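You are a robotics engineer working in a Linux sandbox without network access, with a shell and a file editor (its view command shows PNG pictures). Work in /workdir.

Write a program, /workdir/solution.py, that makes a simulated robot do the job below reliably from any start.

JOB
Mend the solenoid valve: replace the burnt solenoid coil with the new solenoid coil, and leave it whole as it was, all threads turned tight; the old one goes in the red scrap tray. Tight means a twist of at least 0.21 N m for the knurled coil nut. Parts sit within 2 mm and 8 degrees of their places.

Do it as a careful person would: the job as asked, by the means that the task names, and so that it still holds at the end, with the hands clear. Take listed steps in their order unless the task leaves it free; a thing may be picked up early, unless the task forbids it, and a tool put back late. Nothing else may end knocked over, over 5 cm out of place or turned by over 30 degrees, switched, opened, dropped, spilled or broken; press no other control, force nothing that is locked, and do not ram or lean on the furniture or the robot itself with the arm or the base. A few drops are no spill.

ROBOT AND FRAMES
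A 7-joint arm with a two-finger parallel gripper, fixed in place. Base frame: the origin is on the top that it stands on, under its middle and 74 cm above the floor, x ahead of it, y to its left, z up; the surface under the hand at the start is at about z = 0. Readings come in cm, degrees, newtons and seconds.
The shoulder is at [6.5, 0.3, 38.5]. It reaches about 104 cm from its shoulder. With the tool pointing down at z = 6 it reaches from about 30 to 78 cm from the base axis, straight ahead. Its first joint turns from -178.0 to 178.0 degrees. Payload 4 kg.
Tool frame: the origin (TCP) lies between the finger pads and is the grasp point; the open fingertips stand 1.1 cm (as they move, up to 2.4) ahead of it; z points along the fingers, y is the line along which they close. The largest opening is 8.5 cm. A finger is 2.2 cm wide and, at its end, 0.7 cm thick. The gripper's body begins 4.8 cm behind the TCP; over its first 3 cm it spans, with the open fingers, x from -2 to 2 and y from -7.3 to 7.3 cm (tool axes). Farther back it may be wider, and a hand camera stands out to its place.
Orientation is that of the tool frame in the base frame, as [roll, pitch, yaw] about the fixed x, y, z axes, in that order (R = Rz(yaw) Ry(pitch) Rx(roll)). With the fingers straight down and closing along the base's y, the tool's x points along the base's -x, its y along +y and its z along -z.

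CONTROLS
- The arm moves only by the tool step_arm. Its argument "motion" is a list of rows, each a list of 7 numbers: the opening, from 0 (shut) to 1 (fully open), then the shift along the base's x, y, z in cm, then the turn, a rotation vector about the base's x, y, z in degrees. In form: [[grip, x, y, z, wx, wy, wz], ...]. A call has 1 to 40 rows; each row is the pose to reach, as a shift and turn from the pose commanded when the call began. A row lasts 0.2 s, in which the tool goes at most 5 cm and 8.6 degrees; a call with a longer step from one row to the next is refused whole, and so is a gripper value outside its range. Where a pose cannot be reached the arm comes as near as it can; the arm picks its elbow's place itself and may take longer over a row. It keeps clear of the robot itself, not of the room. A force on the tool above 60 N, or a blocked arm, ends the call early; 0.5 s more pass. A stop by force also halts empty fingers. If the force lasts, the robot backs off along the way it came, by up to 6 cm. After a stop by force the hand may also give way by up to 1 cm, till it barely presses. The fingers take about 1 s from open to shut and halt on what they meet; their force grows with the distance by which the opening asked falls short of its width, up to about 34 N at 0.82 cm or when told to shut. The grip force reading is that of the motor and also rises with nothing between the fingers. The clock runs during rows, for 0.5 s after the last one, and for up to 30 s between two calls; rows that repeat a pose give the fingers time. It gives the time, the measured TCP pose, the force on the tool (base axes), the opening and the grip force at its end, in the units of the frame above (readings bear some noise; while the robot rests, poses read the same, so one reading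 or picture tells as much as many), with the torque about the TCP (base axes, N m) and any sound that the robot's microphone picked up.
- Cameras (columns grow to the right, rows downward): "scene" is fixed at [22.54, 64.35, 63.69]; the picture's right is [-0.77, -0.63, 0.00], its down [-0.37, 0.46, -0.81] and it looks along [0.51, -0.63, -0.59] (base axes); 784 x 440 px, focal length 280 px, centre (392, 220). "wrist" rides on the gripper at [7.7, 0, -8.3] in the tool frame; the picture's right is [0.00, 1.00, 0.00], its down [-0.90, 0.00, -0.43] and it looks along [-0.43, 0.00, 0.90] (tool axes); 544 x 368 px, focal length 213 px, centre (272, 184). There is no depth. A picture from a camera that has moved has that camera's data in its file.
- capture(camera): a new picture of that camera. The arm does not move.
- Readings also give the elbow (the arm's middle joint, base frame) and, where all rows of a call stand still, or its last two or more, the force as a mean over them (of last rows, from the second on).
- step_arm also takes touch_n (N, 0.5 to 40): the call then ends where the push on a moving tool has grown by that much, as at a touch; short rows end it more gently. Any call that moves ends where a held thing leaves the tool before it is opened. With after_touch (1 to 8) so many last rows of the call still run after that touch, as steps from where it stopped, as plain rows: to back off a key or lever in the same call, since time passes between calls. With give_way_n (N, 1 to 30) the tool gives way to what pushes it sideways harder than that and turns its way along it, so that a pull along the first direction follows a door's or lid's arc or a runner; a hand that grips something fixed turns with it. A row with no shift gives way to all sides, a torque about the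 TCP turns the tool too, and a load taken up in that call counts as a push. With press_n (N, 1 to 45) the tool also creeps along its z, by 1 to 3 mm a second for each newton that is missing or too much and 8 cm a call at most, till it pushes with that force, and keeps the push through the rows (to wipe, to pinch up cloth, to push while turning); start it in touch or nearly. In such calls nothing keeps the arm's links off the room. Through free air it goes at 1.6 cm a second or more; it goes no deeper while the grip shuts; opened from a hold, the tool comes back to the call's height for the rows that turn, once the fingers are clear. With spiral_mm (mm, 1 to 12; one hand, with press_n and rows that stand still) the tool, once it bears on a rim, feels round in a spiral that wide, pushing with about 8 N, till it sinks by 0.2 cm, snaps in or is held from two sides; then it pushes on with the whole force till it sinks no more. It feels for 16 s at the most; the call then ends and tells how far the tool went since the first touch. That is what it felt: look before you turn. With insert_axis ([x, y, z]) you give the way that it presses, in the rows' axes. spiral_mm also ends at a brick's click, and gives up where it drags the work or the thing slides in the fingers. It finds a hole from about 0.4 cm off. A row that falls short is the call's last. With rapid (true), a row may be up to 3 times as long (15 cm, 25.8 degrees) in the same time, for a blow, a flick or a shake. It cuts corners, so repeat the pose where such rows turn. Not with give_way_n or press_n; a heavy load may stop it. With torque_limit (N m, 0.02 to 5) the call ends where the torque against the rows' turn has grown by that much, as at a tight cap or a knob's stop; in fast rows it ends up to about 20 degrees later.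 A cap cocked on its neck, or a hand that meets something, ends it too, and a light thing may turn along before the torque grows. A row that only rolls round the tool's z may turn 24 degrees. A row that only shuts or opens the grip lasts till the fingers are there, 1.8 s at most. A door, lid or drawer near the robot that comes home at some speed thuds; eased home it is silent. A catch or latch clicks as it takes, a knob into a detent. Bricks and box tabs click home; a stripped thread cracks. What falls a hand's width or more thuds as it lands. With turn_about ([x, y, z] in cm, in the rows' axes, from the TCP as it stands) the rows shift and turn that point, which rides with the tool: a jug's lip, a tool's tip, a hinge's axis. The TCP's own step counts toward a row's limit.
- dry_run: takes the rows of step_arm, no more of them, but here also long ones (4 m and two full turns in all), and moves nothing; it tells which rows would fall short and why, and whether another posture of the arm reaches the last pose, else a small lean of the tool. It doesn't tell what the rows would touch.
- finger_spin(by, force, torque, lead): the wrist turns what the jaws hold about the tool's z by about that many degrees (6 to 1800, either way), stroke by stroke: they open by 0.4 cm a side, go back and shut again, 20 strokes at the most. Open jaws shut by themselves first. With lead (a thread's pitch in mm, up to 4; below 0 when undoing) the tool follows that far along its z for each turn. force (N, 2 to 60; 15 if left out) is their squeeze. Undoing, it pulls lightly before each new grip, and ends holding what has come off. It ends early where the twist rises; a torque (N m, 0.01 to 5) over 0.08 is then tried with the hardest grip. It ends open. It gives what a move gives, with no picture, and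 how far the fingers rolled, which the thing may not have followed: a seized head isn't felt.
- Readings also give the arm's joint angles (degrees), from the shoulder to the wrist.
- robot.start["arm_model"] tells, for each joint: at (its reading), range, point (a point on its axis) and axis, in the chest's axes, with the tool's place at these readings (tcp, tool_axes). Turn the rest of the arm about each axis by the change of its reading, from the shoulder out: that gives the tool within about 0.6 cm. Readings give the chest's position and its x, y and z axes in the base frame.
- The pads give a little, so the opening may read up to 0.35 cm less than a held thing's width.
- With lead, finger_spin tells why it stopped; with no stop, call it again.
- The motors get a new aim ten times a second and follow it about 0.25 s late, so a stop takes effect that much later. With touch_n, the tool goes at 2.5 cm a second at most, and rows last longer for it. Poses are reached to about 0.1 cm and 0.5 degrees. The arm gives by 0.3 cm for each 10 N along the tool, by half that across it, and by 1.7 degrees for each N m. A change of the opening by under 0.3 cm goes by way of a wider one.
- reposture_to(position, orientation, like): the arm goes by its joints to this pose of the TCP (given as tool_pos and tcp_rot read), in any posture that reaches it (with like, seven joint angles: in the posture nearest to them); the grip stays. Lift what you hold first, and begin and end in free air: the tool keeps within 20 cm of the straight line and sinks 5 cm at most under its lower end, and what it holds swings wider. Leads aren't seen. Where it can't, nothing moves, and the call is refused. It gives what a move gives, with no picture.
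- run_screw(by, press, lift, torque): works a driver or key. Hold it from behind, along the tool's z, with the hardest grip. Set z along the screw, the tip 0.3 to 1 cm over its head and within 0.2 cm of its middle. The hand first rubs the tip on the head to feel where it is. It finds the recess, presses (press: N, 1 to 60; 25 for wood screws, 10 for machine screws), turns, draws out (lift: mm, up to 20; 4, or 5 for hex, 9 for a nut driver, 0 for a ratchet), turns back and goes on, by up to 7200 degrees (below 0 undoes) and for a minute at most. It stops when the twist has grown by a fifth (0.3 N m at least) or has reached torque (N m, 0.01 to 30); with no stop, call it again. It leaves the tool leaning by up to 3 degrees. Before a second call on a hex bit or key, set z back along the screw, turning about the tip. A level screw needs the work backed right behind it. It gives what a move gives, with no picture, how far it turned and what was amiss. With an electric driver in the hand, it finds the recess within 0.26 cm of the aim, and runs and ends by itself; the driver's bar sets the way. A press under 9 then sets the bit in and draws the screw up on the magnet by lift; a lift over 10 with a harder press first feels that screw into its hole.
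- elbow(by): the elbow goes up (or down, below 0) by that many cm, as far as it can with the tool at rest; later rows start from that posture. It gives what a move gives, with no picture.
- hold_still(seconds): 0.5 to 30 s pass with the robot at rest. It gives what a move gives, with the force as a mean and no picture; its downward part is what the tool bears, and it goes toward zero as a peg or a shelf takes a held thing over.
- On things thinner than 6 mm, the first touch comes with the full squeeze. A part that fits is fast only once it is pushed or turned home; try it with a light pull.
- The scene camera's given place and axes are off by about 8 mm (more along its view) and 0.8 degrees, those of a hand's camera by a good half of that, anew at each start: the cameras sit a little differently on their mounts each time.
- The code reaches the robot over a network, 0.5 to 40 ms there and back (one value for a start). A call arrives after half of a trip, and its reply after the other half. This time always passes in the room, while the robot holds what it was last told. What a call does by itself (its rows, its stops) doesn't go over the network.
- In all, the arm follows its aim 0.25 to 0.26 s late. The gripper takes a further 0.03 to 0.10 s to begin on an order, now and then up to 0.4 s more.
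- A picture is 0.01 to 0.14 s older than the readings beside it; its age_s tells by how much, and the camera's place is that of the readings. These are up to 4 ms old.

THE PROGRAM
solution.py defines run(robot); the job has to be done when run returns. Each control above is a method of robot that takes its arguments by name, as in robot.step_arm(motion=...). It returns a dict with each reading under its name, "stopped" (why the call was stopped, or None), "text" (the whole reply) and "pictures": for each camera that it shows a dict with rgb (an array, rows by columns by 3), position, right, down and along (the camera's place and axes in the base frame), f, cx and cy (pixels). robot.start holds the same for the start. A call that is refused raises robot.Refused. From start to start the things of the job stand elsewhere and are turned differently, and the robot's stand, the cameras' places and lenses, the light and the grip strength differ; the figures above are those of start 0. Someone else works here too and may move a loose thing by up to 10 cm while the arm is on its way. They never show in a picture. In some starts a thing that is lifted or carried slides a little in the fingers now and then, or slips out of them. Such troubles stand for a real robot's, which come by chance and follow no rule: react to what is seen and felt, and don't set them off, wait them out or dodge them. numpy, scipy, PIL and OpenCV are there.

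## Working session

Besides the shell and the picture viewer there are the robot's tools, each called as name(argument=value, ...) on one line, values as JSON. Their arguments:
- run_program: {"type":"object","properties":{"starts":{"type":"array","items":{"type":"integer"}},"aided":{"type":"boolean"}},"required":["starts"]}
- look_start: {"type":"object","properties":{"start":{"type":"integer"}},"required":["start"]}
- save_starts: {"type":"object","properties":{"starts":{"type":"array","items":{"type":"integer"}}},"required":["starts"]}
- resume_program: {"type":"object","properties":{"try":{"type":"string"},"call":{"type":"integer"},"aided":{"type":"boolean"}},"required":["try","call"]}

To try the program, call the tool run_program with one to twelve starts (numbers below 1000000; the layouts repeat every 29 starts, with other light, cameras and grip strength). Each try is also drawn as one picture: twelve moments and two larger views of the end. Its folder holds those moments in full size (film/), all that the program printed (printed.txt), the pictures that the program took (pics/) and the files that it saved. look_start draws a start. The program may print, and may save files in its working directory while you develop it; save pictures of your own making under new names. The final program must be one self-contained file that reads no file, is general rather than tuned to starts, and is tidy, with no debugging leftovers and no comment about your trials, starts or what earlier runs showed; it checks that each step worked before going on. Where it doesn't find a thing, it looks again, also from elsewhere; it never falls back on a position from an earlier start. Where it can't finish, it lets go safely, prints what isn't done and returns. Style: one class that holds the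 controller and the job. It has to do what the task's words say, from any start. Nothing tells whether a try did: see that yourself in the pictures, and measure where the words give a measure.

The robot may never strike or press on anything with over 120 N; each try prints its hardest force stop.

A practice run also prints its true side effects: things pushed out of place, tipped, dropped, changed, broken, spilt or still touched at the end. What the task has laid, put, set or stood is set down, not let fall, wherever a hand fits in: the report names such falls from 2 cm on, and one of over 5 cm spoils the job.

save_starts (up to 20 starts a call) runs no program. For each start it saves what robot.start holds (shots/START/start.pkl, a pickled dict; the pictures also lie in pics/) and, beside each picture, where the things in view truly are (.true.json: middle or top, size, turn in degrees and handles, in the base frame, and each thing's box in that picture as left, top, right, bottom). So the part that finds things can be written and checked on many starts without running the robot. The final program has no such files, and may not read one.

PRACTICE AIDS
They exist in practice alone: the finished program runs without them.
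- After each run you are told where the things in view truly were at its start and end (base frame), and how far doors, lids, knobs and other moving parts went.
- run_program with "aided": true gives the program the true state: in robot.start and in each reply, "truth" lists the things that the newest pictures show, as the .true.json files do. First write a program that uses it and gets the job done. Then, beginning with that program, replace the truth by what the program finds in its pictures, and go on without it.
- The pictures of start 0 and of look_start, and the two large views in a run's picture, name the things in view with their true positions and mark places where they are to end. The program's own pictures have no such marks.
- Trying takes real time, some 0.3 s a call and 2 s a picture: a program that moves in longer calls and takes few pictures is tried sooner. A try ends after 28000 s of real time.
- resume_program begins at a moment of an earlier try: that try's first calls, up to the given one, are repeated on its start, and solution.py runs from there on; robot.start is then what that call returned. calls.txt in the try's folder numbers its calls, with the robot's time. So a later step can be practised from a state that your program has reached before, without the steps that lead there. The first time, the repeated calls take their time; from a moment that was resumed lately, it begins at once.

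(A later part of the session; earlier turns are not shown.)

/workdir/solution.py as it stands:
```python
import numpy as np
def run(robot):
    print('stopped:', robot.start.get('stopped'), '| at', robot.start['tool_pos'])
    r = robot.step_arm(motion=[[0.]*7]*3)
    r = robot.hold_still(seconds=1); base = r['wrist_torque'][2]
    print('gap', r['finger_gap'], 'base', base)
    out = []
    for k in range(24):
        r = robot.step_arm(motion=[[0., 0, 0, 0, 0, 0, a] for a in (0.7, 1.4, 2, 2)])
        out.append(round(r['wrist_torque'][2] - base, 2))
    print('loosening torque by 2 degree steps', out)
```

```bash
cd /workdir && cp final_v10.py solution.py && md5sum solution.py && python3 -m py_compile solution.py && wc -l solution.py && grep -nE "open\(|pickle|truth|np\.save|imwrite|\.save\(|start ?[0-9]|TODO|DEBUG|debug" solution.py; grep -n "^class \|^def \|print(" solution.py; sed -n 1,80p solution.py
```

```text
62d80f98e3d85ba91755f798e6f1ae13  solution.py
1270 solution.py
18:def wrap(angle):
22:def heading(angle):
26:def bearing(vector):
30:def apart(a, b=0):
35:def unit(vectors):
39:def turn(rotvec):
43:def place(at=(0, 0, 0), axes=np.eye(3)):
49:def carry(pose, points):
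53:def nudge(pose, change):
58:def raised(pose, by):
62:def tilt(pose):
66:def grid(reach, step):
89:def disc(radius, corners=24, x=0.0, y=0.0):
94:def rect(x0, x1, y0, y1):
98:def prism(outline, z0, z1, tone, step=0.35):
128:def moved(model, pose):
134:def join(*models):
138:def coil_model(tone, ring, bore):
169:def posed(position, azimuth, pitch=0):
174:def swing_and_lean(tool):
181:def fingertip(gap):
186:def hand_boxes(gap):
196:def hand_balls(gap):
206:def in_reach(tool, longest=69):
222:def make_view(picture, mount, tool, gap):
252:def project(view, points, camera=None):
258:def cast(view, pixels, z):
264:def pick(layer, pixels, *channel):
270:def hidden(model, points, eye):
282:def unblocked(view, points, others):
286:def edges_seen(view, model, pose):
297:def likeness(view, model, pose, others=None, shifts=np.zeros((1, 2))):
325:def trace(view, model, pose, reach, others=None):
341:def softened(errors, scale):
345:def fit(view, model, pose, spread, others=None):
358:def calibrate(views, valve):
379:def blobs(view, tones, z, radius, most, allowed=lambda points: True):
394:def best_of(view, model, poses, spread, others=None, reach=2, tries=4):
402:def centred(view, model, pose, reach, others=None):
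409:def spun(pose, step):
440:def lying(pose):
444:def far_off(pose):
448:def righting(grip):
453:def lowest_corner(tool, gap):
457:def unlikeness(tool, other):
463:def circle(radius, z):
467:def within(pose, points, *half_sides):
472:def loose_part(name, model, tones, radius, half, seat, depth):
478:class ValveRepair:
511:            print(f'Stopped: {trouble}. Not done: {"; ".join(step[0] for step in self.steps)}.')
539:            print(f'The hand could not be taken clear: {trouble}.')
687:    def note_footprint(self, thing, pose):
778:        self.note_footprint(BODY, self.valve)
915:        self.note_footprint(part.model, part.pose)
1269:def run(robot):
"""Replaces the burnt coil of a solenoid valve. Lengths are in cm, angles in degrees."""
import contextlib
import itertools
from types import SimpleNamespace as Bag

import cv2
import numpy as np
from scipy.optimize import least_squares
from scipy.spatial import cKDTree
from scipy.spatial.transform import Rotation

# ---------------------------------------------------------------- geometry

UP = np.array([0.0, 0.0, 1.0])
FLAT = np.array([1.0, 1.0, 0.0])


def wrap(angle):
    return (angle + 180) % 360 - 180


def heading(angle):
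    return np.array([np.cos(np.radians(angle)), np.sin(np.radians(angle)), 0.0])


def bearing(vector):
    return float(np.degrees(np.arctan2(vector[1], vector[0])))


def apart(a, b=0):
    """Distance in plan."""
    return np.linalg.norm((a - b)[..., :2], axis=-1)


def unit(vectors):
    return vectors / np.maximum(np.linalg.norm(vectors, axis=-1, keepdims=True), 1e-9)


def turn(rotvec):
    return Rotation.from_rotvec(rotvec, degrees=True).as_matrix()


def place(at=(0, 0, 0), axes=np.eye(3)):
    pose = np.eye(4)
    pose[:3, :3], pose[:3, 3] = axes, at
    return pose


def carry(pose, points):
    return points @ pose[:3, :3].T + pose[:3, 3]


def nudge(pose, change):
    """The pose shifted by change[:3] and turned about its own origin by change[3:]."""
    return place(pose[:3, 3] + change[:3], turn(change[3:]) @ pose[:3, :3])


def raised(pose, by):
    return place(by * UP) @ pose


def tilt(pose):
    return np.degrees(np.arccos(np.clip(pose[2, 2], -1, 1)))


def grid(reach, step):
    ticks = np.arange(-reach, reach + step / 2, step)
    return np.stack(np.meshgrid(ticks, ticks), -1).reshape(-1, 2)


# ---------------------------------------------------------------- models of the things

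# Bounds of log brightness, log red/green and log green/blue, each relative to the bench.
TONES = np.array([[[-9.0, -0.55], [-0.08, 0.05], [-0.16, -0.025]],
                  [[-0.50, 9.0], [-0.09, 0.00], [-0.16, -0.06]],
                  [[-1.20, 9.0], [-0.06, 0.27], [0.22, 0.90]],
                  [[-1.30, 0.00], [0.12, 0.46], [0.02, 0.34]],
                  [[-0.70, -0.20], [-0.09, -0.01], [-0.16, -0.06]],
                  [[-9.0, 0.10], [0.38, 9.0], [-0.15, 0.04]],
                  [[-0.60, 0.30], [-0.02, 0.04], [-0.02, 0.04]],
```

run_program(starts=[1089,1092,1095,1098,1101,1104,1107,1110,1113,1116])

```text
start 1089: the program ran to its end; ended at 644 s after 330 calls; force stops 0; side effects: none; picture: runs/069_start1089/film.png
truly, at the start (base frame, cm): solenoid coil middle [37.6, 31.7, 2.2], turned 90.0 degrees; coil spacer middle [43.0, 21.0, 10.3], turned 0.0 degrees; solenoid coil middle [43.0, 20.5, 12.8], turned 0.0 degrees; knurled coil nut middle [43.0, 21.0, 15.8], turned 0.0 degrees; burnt solenoid coil middle [43.0, 20.5, 7.7], turned 0.0 degrees; red scrap tray top [70.0, 24.0, 0.4], turned 0.0 degrees; leaflet middle [50.2, 47.8, 13.3], turned -8.0 degrees
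truly, at the end (base frame, cm): solenoid coil middle [43.0, 20.5, 7.7], turned 0.0 degrees; coil spacer middle [43.0, 21.0, 10.2], turned -1.0 degrees; solenoid coil middle [43.0, 20.5, 12.8], turned 0.0 degrees; knurled coil nut middle [43.0, 21.0, 15.8], turned 77.0 degrees; burnt solenoid coil middle [70.3, 24.0, 2.6], turned 109.0 degrees; red scrap tray top [70.0, 24.0, 0.4], turned 0.0 degrees; leaflet middle [50.2, 47.8, 13.3], turned -8.0 degrees; scrap tray middle [70.0, 24.0, 1.5], turned 0.0 degrees

start 1092: the program ran to its end; ended at 689 s after 353 calls; force stops 0; side effects: none; picture: runs/069_start1092/film.png
truly, at the start (base frame, cm): solenoid coil middle [30.7, 32.1, 2.2], turned -112.0 degrees; coil spacer middle [29.0, 53.0, 10.3], turned 90.0 degrees; solenoid coil middle [29.5, 53.0, 12.8], turned 90.0 degrees; knurled coil nut middle [29.0, 53.0, 15.8], turned 90.0 degrees; burnt solenoid coil middle [29.5, 53.0, 7.7], turned 90.0 degrees; red scrap tray top [26.0, 80.0, 0.4], turned 90.0 degrees
truly, at the end (base frame, cm): solenoid coil middle [29.4, 53.0, 7.7], turned 90.0 degrees; solenoid coil middle [29.4, 53.0, 12.8], turned 90.0 degrees; knurled coil nut middle [29.0, 53.0, 15.8], turned 171.0 degrees; burnt solenoid coil middle [26.1, 79.7, 2.6], turned 162.0 degrees; red scrap tray top [26.0, 80.0, 0.4], turned 90.0 degrees; scrap tray middle [26.0, 80.0, 1.5], turned 90.0 degrees; leaflet middle [-5.0, 50.7, 13.3], turned 72.0 degrees

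start 1095: the program ran to its end; ended at 776 s after 392 calls; force stops 0; side effects: none; picture: runs/069_start1095/film.png
truly, at the start (base frame, cm): solenoid coil middle [47.8, 21.9, 2.2], turned -32.0 degrees; coil spacer middle [34.0, 48.0, 10.3], turned 90.0 degrees; solenoid coil middle [34.5, 48.0, 12.8], turned 90.0 degrees; knurled coil nut middle [34.0, 48.0, 15.8], turned 90.0 degrees; burnt solenoid coil middle [34.5, 48.0, 7.7], turned 90.0 degrees; red scrap tray top [31.0, 75.0, 0.4], turned 90.0 degrees; leaflet middle [0.9, 46.5, 13.3], turned 99.0 degrees
truly, at the end (base frame, cm): solenoid coil middle [34.5, 48.0, 7.7], turned 90.0 degrees; solenoid coil middle [34.5, 48.0, 12.8], turned 90.0 degrees; knurled coil nut middle [34.0, 48.0, 15.8], turned -127.0 degrees; burnt solenoid coil middle [31.1, 74.8, 2.6], turned 158.0 degrees; red scrap tray top [31.0, 75.0, 0.4], turned 90.0 degrees; leaflet middle [0.9, 46.5, 13.3], turned 99.0 degrees; scrap tray middle [31.0, 75.0, 1.5], turned 90.0 degrees

start 1098: the program ran to its end; ended at 611 s after 308 calls; force stops 0; side effects: none; picture: runs/069_start1098/film.png
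truly, at the start (base frame, cm): solenoid coil middle [39.5, 29.5, 2.2], turned -79.0 degrees; coil spacer middle [34.0, 48.0, 10.3], turned 90.0 degrees; solenoid coil middle [34.5, 48.0, 12.8], turned 90.0 degrees; knurled coil nut middle [34.0, 48.0, 15.8], turned 90.0 degrees; burnt solenoid coil middle [34.5, 48.0, 7.7], turned 90.0 degrees; red scrap tray top [31.0, 75.0, 0.4], turned 90.0 degrees
truly, at the end (base frame, cm): solenoid coil middle [34.5, 48.0, 7.7], turned 93.0 degrees; coil spacer middle [34.0, 48.0, 10.2], turned 90.0 degrees; solenoid coil middle [34.5, 48.0, 12.8], turned 90.0 degrees; knurled coil nut middle [34.0, 48.0, 15.8], turned 174.0 degrees; burnt solenoid coil middle [31.2, 75.4, 2.6], turned 157.0 degrees; red scrap tray top [31.0, 75.0, 0.4], turned 90.0 degrees; leaflet middle [9.2, 58.6, 13.3], turned 78.0 degrees; scrap tray middle [31.0, 75.0, 1.5], turned 90.0 degrees

start 1101: the program ran to its end; ended at 649 s after 331 calls; force stops 0; side effects: none; picture: runs/069_start1101/film.png
truly, at the start (base frame, cm): solenoid coil middle [56.9, 19.2, 2.2], turned 5.0 degrees; coil spacer middle [43.8, 24.0, 10.3], turned 45.0 degrees; solenoid coil middle [44.2, 23.7, 12.8], turned 45.0 degrees; knurled coil nut middle [43.8, 24.0, 15.8], turned 45.0 degrees; burnt solenoid coil middle [44.2, 23.7, 7.7], turned 45.0 degrees; red scrap tray top [60.8, 45.3, 0.4], turned 45.0 degrees; leaflet middle [19.7, 41.9, 13.3], turned 39.0 degrees
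truly, at the end (base frame, cm): solenoid coil middle [44.1, 23.7, 7.7], turned 45.0 degrees; coil spacer middle [43.9, 24.0, 10.2], turned 45.0 degrees; solenoid coil middle [44.2, 23.7, 12.8], turned 45.0 degrees; knurled coil nut middle [43.8, 24.0, 15.8], turned 165.0 degrees; burnt solenoid coil middle [61.2, 45.5, 2.6], turned 125.0 degrees; red scrap tray top [60.8, 45.3, 0.4], turned 45.0 degrees; leaflet middle [19.7, 41.9, 13.3], turned 39.0 degrees; scrap tray middle [60.8, 45.3, 1.5], turned 45.0 degrees

start 1104: the program ran to its end; ended at 681 s after 353 calls; force stops 0; side effects: none; picture: runs/069_start1104/film.png
truly, at the start (base frame, cm): solenoid coil middle [32.2, 49.7, 2.2], turned 20.0 degrees; coil spacer middle [19.0, 53.0, 10.3], turned 90.0 degrees; solenoid coil middle [19.5, 53.0, 12.8], turned 90.0 degrees; knurled coil nut middle [19.0, 53.0, 15.8], turned 90.0 degrees; burnt solenoid coil middle [19.5, 53.0, 7.7], turned 90.0 degrees
truly, at the end (base frame, cm): solenoid coil middle [19.4, 53.0, 7.7], turned 90.0 degrees; coil spacer middle [19.0, 53.0, 10.2], turned 98.0 degrees; solenoid coil middle [19.5, 53.0, 12.8], turned 90.0 degrees; knurled coil nut middle [19.0, 53.0, 15.8], turned 176.0 degrees; burnt solenoid coil middle [16.1, 80.2, 2.6], turned 168.0 degrees; red scrap tray top [16.0, 80.0, 0.4], turned 90.0 degrees; scrap tray middle [16.0, 80.0, 1.5], turned 90.0 degrees; leaflet middle [-15.6, 46.0, 13.3], turned 88.0 degrees

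start 1107: the program ran to its end; ended at 682 s after 338 calls; force stops 0; side effects: none; picture: runs/069_start1107/film.png
truly, at the start (base frame, cm): solenoid coil middle [55.3, 17.7, 2.2], turned 156.0 degrees; coil spacer middle [48.0, 26.0, 10.3], turned 0.0 degrees; solenoid coil middle [48.0, 25.5, 12.8], turned 0.0 degrees; knurled coil nut middle [48.0, 26.0, 15.8], turned 0.0 degrees; burnt solenoid coil middle [48.0, 25.5, 7.7], turned 0.0 degrees; red scrap tray top [75.0, 29.0, 0.4], turned 0.0 degrees
truly, at the end (base frame, cm): solenoid coil middle [48.0, 25.6, 7.7], turned -3.0 degrees; solenoid coil middle [48.0, 25.5, 12.8], turned -1.0 degrees; knurled coil nut middle [48.0, 26.0, 15.8], turned 79.0 degrees; burnt solenoid coil middle [75.1, 29.2, 2.6], turned 111.0 degrees; red scrap tray top [75.0, 29.0, 0.4], turned 0.0 degrees; scrap tray middle [75.0, 29.0, 1.5], turned 0.0 degrees; leaflet middle [51.7, 59.7, 13.3], turned -16.0 degrees

start 1110: the program ran to its end; ended at 620 s after 318 calls; force stops 0; side effects: none; picture: runs/069_start1110/film.png
truly, at the start (base frame, cm): solenoid coil middle [27.8, 41.9, 2.2], turned 100.0 degrees; coil spacer middle [19.0, 53.0, 10.3], turned 90.0 degrees; solenoid coil middle [19.5, 53.0, 12.8], turned 90.0 degrees; knurled coil nut middle [19.0, 53.0, 15.8], turned 90.0 degrees; burnt solenoid coil middle [19.5, 53.0, 7.7], turned 90.0 degrees; red scrap tray top [16.0, 80.0, 0.4], turned 90.0 degrees; leaflet middle [-15.7, 45.5, 13.3], turned 79.0 degrees
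truly, at the end (base frame, cm): solenoid coil middle [19.5, 53.0, 7.7], turned 92.0 degrees; coil spacer middle [19.0, 53.0, 10.2], turned 90.0 degrees; solenoid coil middle [19.5, 53.0, 12.8], turned 89.0 degrees; knurled coil nut middle [19.0, 53.0, 15.8], turned 179.0 degrees; burnt solenoid coil middle [15.9, 79.6, 2.6], turned 169.0 degrees; red scrap tray top [16.0, 80.0, 0.4], turned 90.0 degrees; scrap tray middle [16.0, 80.0, 1.5], turned 90.0 degrees; leaflet middle [-15.7, 45.5, 13.3], turned 79.0 degrees

start 1113: the program ran to its end; ended at 811 s after 406 calls; force stops 0; side effects: none; picture: runs/069_start1113/film.png
truly, at the start (base frame, cm): solenoid coil middle [44.4, 23.7, 2.2], turned 145.0 degrees; coil spacer middle [36.8, 31.1, 10.3], turned 45.0 degrees; solenoid coil middle [37.1, 30.8, 12.8], turned 45.0 degrees; knurled coil nut middle [36.8, 31.1, 15.8], turned 45.0 degrees; burnt solenoid coil middle [37.1, 30.8, 7.7], turned 45.0 degrees; red scrap tray top [53.7, 52.3, 0.4], turned 45.0 degrees; leaflet middle [10.4, 54.0, 13.3], turned 47.0 degrees
truly, at the end (base frame, cm): solenoid coil middle [37.1, 30.8, 7.7], turned 45.0 degrees; coil spacer middle [36.8, 31.2, 10.2], turned 45.0 degrees; solenoid coil middle [37.1, 30.8, 12.8], turned 45.0 degrees; knurled coil nut middle [36.8, 31.1, 15.8], turned 124.0 degrees; burnt solenoid coil middle [54.0, 52.4, 2.6], turned 134.0 degrees; red scrap tray top [53.7, 52.3, 0.4], turned 45.0 degrees; scrap tray middle [53.7, 52.3, 1.5], turned 45.0 degrees; leaflet middle [10.4, 54.0, 13.3], turned 47.0 degrees

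start 1116: the program ran to its end; ended at 669 s after 342 calls; force stops 0; side effects: none; picture: runs/069_start1116/film.png
truly, at the start (base frame, cm): solenoid coil middle [34.7, 40.4, 2.2], turned -69.0 degrees; coil spacer middle [19.0, 53.0, 10.3], turned 90.0 degrees; solenoid coil middle [19.5, 53.0, 12.8], turned 90.0 degrees; knurled coil nut middle [19.0, 53.0, 15.8], turned 90.0 degrees; burnt solenoid coil middle [19.5, 53.0, 7.7], turned 90.0 degrees; red scrap tray top [16.0, 80.0, 0.4], turned 90.0 degrees
truly, at the end (base frame, cm): solenoid coil middle [19.5, 53.0, 7.7], turned 91.0 degrees; coil spacer middle [19.0, 53.0, 10.2], turned 90.0 degrees; solenoid coil middle [19.5, 53.0, 12.8], turned 90.0 degrees; knurled coil nut middle [19.0, 53.0, 15.8], turned 61.0 degrees; burnt solenoid coil middle [15.9, 79.5, 2.6], turned 169.0 degrees; red scrap tray top [16.0, 80.0, 0.4], turned 90.0 degrees; leaflet middle [-8.7, 45.7, 13.3], turned 84.0 degrees; scrap tray middle [16.0, 80.0, 1.5], turned 90.0 degrees
```

```bash
cd /workdir && grep -n "SPACER\|spacer" solution.py | head -20; for d in runs/069_*; do echo "$d printed: $(cat $d/printed.txt | wc -c)"; done; ls runs/069_start1104 runs/069_start1104/film; ls *.py *.sh 2>/dev/null
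```

```text
149:SPACER = join(prism(disc(2.07), -0.46, 0.46, STEEL), prism(disc(0.89), -0.48, 0.48, HOLE, 0.2))
161:                     ((BURNT_COIL, 7.65), (SPACER, 10.25), (COIL, 12.85), (NUT, 15.85))])
493:        self.spacer = loose_part('spacer', SPACER, [STEEL], 2.1, 0.46, 10.25, 1.95)
497:        self.parts = [self.nut, self.upper, self.spacer, self.burnt, self.new]
498:        strip = [(f'take off the {part.name}', self.take_off, part) for part in (self.nut, self.upper, self.spacer)]
499:        build = [(f'fit the {part.name}', self.put_on, part) for part in (self.new, self.spacer, self.upper)]
788:        for part in (self.nut, self.upper, self.spacer, self.burnt):
813:            if part.fell and part is self.spacer:
878:                seated = match.pose[2, 3] < part.seat + (0.9 if part is self.spacer else 0.3)
runs/069_start1089 printed: 0
runs/069_start1092 printed: 0
runs/069_start1095 printed: 0
runs/069_start1098 printed: 0
runs/069_start1101 printed: 0
runs/069_start1104 printed: 0
runs/069_start1107 printed: 0
runs/069_start1110 printed: 0
runs/069_start1113 printed: 0
runs/069_start1116 printed: 0
runs/069_start1104:
calls.txt
film
film.png
pics
printed.txt
solution.py

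runs/069_start1104/film:
00_0s.png
01_35s.png
02_70s.png
03_93s.png
04_118s.png
05_168s.png
06_211s.png
07_298s.png
08_373s.png
09_462s.png
10_643s.png
11_681s.png
ba.py
ba2.py
cl.py
col.py
crop.py
dev.py
ds.py
ds2.py
e1.py
e10.py
e11.py
e12.py
e13.py
e14.py
e15.py
e2.py
e3.py
e4.py
e5.py
e6.py
e7.py
e8.py
e9.py
ed.py
fault.py
fault2.py
fault3.py
fault4.py
fault5.py
fault6.py
fault7.py
fault8.py
fault9.py
final.py
final_v10.py
final_v5.py
final_v6.py
final_v8.py
final_v9.py
fm.py
fp.py
fp2.py
fp3.py
kin.py
lg.sh
lib0.py
loosen.py
mont.py
off.py
offp.py
par.py
par2.py
part1.py
part1_v1.py
part1_v10.py
part1_v2.py
part1_v3.py
part1_v4.py
part1_v5.py
part1_v6.py
part1_v7.py
part1_v8.py
part1_v9.py
part2.py
part2_v1.py
part2_v10.py
part2_v10a.py
part2_v10b.py
part2_v2.py
part2_v3.py
part2_v4.py
part2_v5.py
part2_v6.py
part2_v7.py
part2_v8.py
part2_v9.py
probe.py
pv.py
pv2.py
r1037.py
r1046.py
r1048.py
r1048b.py
sagstat.py
slides.py
slipstat.py
solution.py
t1.py
t10.py
t11.py
t12.py
t13.py
t14.py
t15.py
t16.py
t17.py
t18.py
t19.py
t2.py
t20.py
t21.py
t22.py
t23.py
t24.py
t25.py
t26.py
t27.py
t28.py
t29.py
t3.py
t30.py
t31.py
t32.py
t33.py
t34.py
t35.py
t36.py
t37.py
t38.py
t39.py
t4.py
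t40.py
t41.py
t42.py
t43.py
t44.py
t45.py
t46.py
t47.py
t48.py
t5.py
t6.py
t7.py
t8.py
t9.py
vis.py
vis0.py
```

View /workdir/runs/069_start1104/film.png

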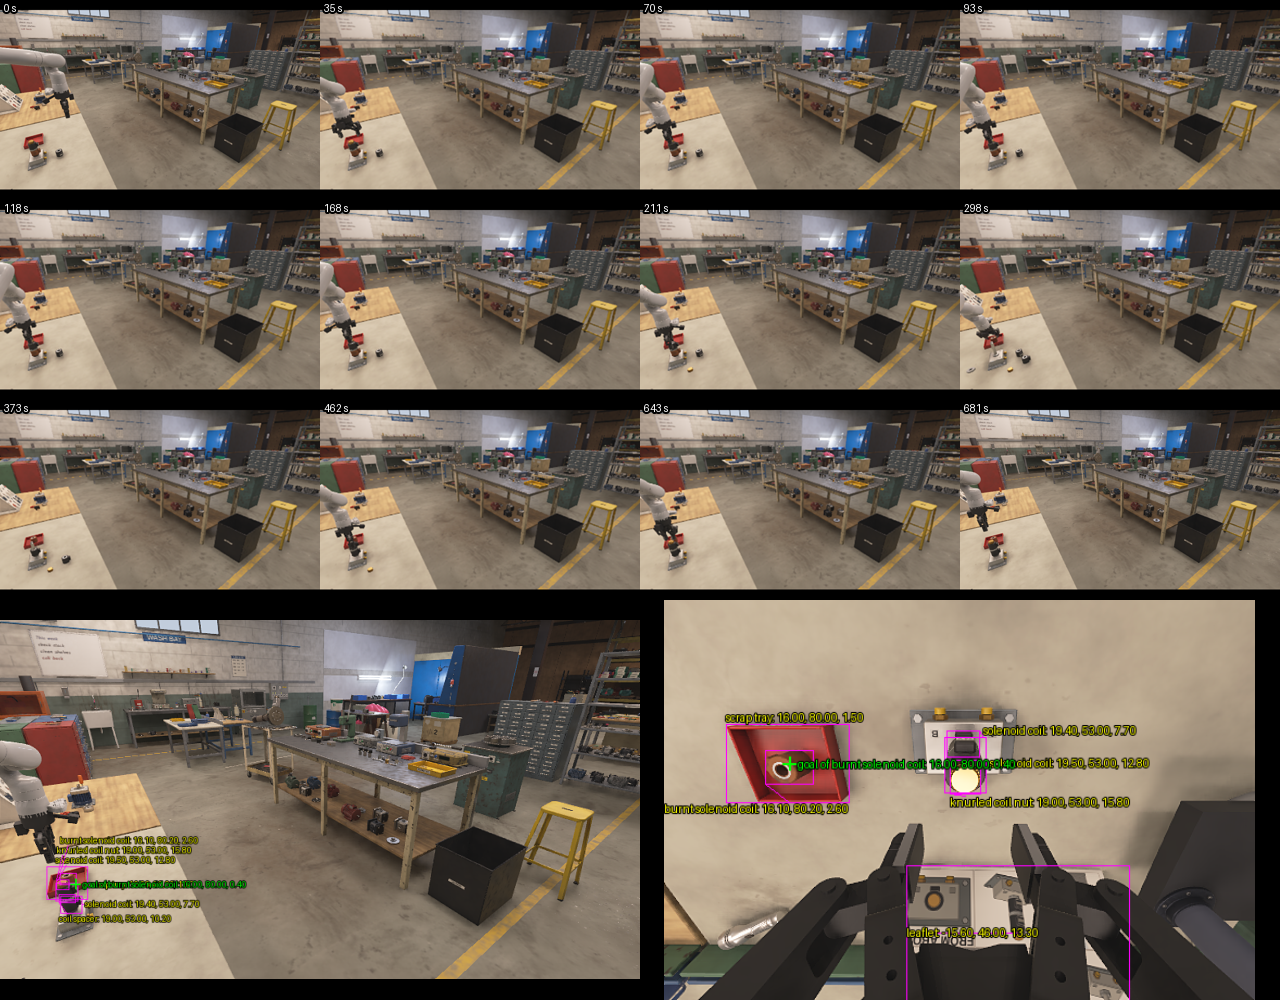

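View /workdir/runs/069_start1095/film.png

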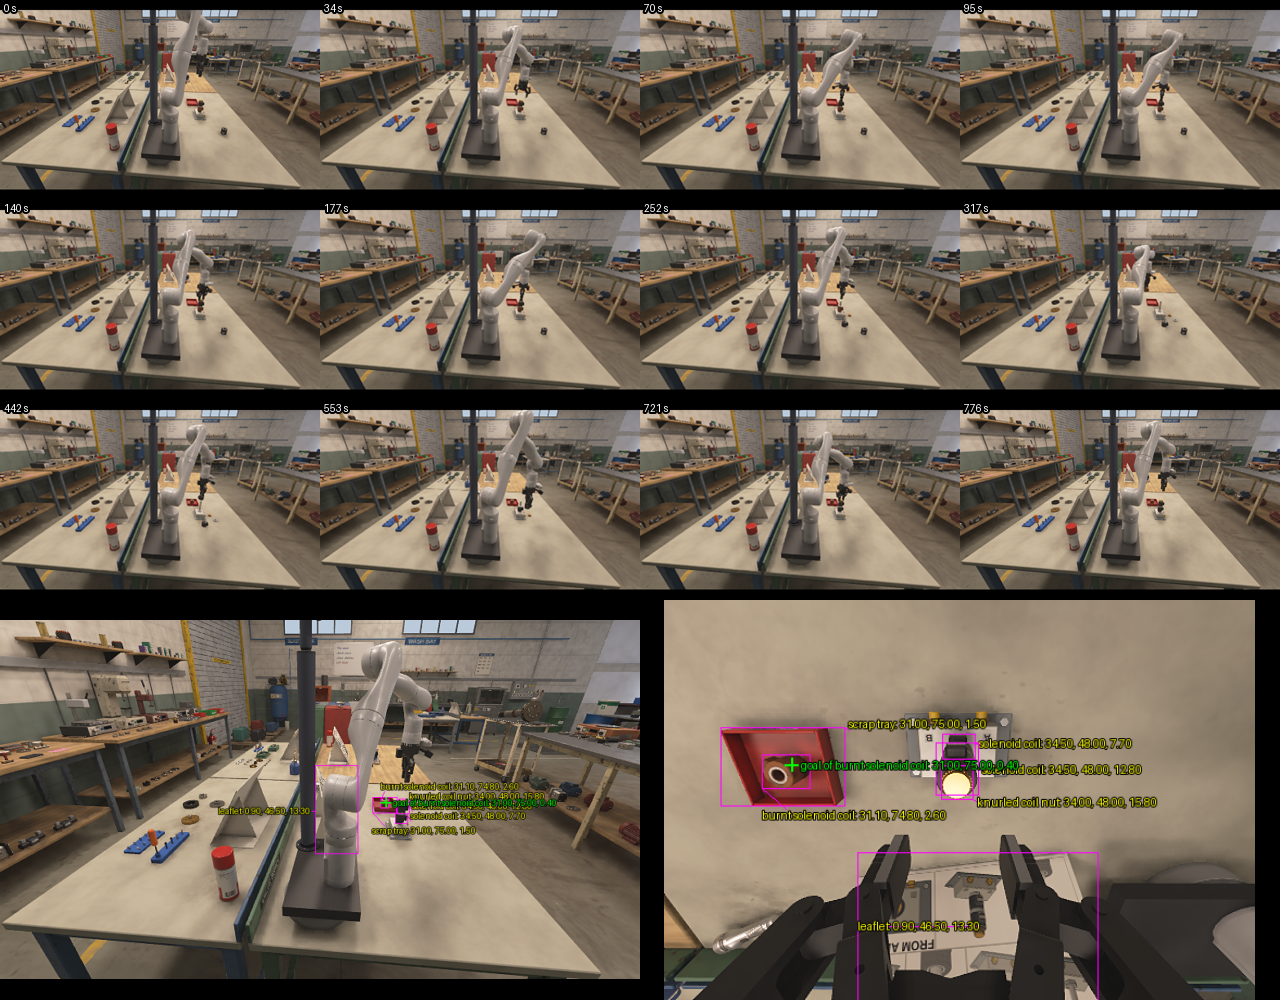

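```bash
cd /workdir && cat slipstat.py; echo ----; cat slides.py; echo ----; for d in runs/069_*; do echo "== $d $(wc -l < $d/calls.txt) calls, $(ls $d/pics | grep -c png) pics"; done; head -5 runs/069_start1095/calls.txt; ls runs/069_start1104/pics | tr '\n' ' '
```

```text
import re,glob,pickle,numpy as np
np.set_printoptions(precision=0,suppress=True)
ind=lambda l: len(l[7:])-len(l[7:].lstrip())
rows=[]
for f in sorted(glob.glob('runs/0[2-9]*/log.txt')):
    L=[l for l in open(f).read().split('\n') if l]
    for i,l in enumerate(L):
        if 'slipped out' in l and not (i+1<len(L) and 'slipped out' in L[i+1] and ind(L[i+1])>ind(l)):
            chain=[]; d=99; j=i
            while j>=0 and d>0:
                if ind(L[j])<d and '(' in L[j]: d=ind(L[j]); chain.append(L[j][7:].strip().split('(')[0])
                j-=1
            k=i+1
            while k<len(L) and ind(L[k])>ind(l) and 'DROP' not in L[k]: k+=1
            if any('DROP' in x or 'BIND' in x for x in L[i:k+1]): continue
            if any('slipped out' in x for x in L[i+1:k]): continue
            part=re.search(r'the ([a-z ]+) slipped',l)[1]
            rec=next((x for x in L[i:] if 'recover' in x),None)
            nxt=next((x for x in L[i+1:] if f'find({part})' in x),'')
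            m=re.search(r'\[([-\d. ]+)\]y-?\d+t(\d+)',nxt)
            shot=next((int(x.split('#')[1]) for x in L[i+1:] if re.search(r' #\d+$',x)),None)
            rows.append((f.split('/')[1],part,'>'.join(chain[::-1]),shot,np.array(m[1].split(),float) if m and '!!' not in nxt else None,m[2] if m else ''))
cache={}
for run,part,chain,shot,p,t in rows:
    try:
        if run not in cache: cache={run:pickle.load(open(f'runs/{run}/shots.pkl','rb'))}
        q=cache[run][shot]['poses'][part][:3,3]
    except Exception: continue
    print(run[:3],run[9:],part,chain,'z%.0f'%q[2], 'LOST' if p is None else 'went %.0f t%s z%.0f'%(np.linalg.norm((p-q)[:2]),t,p[2]))
----
import re,sys,glob,numpy as np
for d in sorted(glob.glob(f'runs/{sys.argv[1]}_start*')):
    prev=None; out=[]
    for l in open(d+'/printed.txt'):
        m=re.match(r'\s+hand (\w+) (.*?) \[(.*?)\] yaw (\S+) tilt (\S+) gap (\S+).* t ([\d.]+)',l)
        if not m: continue
        cur=(m[2],np.array(m[3].split(),float),float(m[4]),float(m[5]))
        if prev and m[1] not in('grip','off') and prev[0]==cur[0] and (np.abs(cur[1]-prev[1]).max()>0.19 or abs(cur[2]-prev[2])>2 or (abs(cur[3]-prev[3])>2 and 'burnt' not in m[2])):
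            out.append(f'{m[1]} {m[2][:9]} d={np.round(cur[1]-prev[1],2)} yaw{cur[2]-prev[2]:.0f} tilt{cur[3]:.0f} t{m[7]}')
        prev=cur
    print(d[5:],' | '.join(out))
----
== runs/069_start1089 330 calls, 52 pics
== runs/069_start1092 353 calls, 56 pics
== runs/069_start1095 392 calls, 63 pics
== runs/069_start1098 308 calls, 48 pics
== runs/069_start1101 331 calls, 52 pics
== runs/069_start1104 353 calls, 56 pics
== runs/069_start1107 338 calls, 53 pics
== runs/069_start1110 318 calls, 48 pics
== runs/069_start1113 406 calls, 70 pics
== runs/069_start1116 342 calls, 50 pics
1 1.1 s step_arm
2 7.9 s reposture_to
3 7.9 s capture
4 16.7 s step_arm
5 16.8 s capture
000_scene.json 000_scene.png 000_wrist.json 000_wrist.png 004_wrist.json 004_wrist.png 007_wrist.json 007_wrist.png 010_wrist.json 010_wrist.png 012_wrist.json 012_wrist.png 015_wrist.json 015_wrist.png 017_wrist.json 017_wrist.png 019_wrist.json 019_wrist.png 022_wrist.json 022_wrist.png 025_wrist.json 025_wrist.png 029_wrist.json 029_wrist.png 033_wrist.json 033_wrist.png 035_wrist.json 035_wrist.png 118_wrist.json 118_wrist.png 127_wrist.json 127_wrist.png 136_wrist.json 136_wrist.png 145_wrist.json 145_wrist.png 154_wrist.json 154_wrist.png 165_wrist.json 165_wrist.png 168_wrist.json 168_wrist.png 177_wrist.json 177_wrist.png 180_wrist.json 180_wrist.png 189_wrist.json 189_wrist.png 192_wrist.json 192_wrist.png 194_wrist.json 194_wrist.png 198_wrist.json 198_wrist.png 205_wrist.json 205_wrist.png 209_wrist.json 209_wrist.png 222_wrist.json 222_wrist.png 224_wrist.json 224_wrist.png 227_wrist.json 227_wrist.png 232_wrist.json 232_wrist.png 235_wrist.json 235_wrist.png 239_wrist.json 239_wrist.png 243_wrist.json 243_wrist.png 248_wrist.json 248_wrist.png 253_wrist.json 253_wrist.png 263_wrist.json 263_wrist.png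 266_wrist.json 266_wrist.png 269_wrist.json 269_wrist.png 276_wrist.json 276_wrist.png 279_wrist.json 279_wrist.png 290_wrist.json 290_wrist.png 292_wrist.json 292_wrist.png 303_wrist.json 303_wrist.png 306_wrist.json 306_wrist.png 316_wrist.json 316_wrist.png 319_wrist.json 319_wrist.png 322_wrist.json 322_wrist.png 329_wrist.json 329_wrist.png 333_wrist.json 333_wrist.png 388_wrist.json 388_wrist.png 394_wrist.json 394_wrist.png 397_wrist.json 397_wrist.png 400_wrist.json 400_wrist.png 
```

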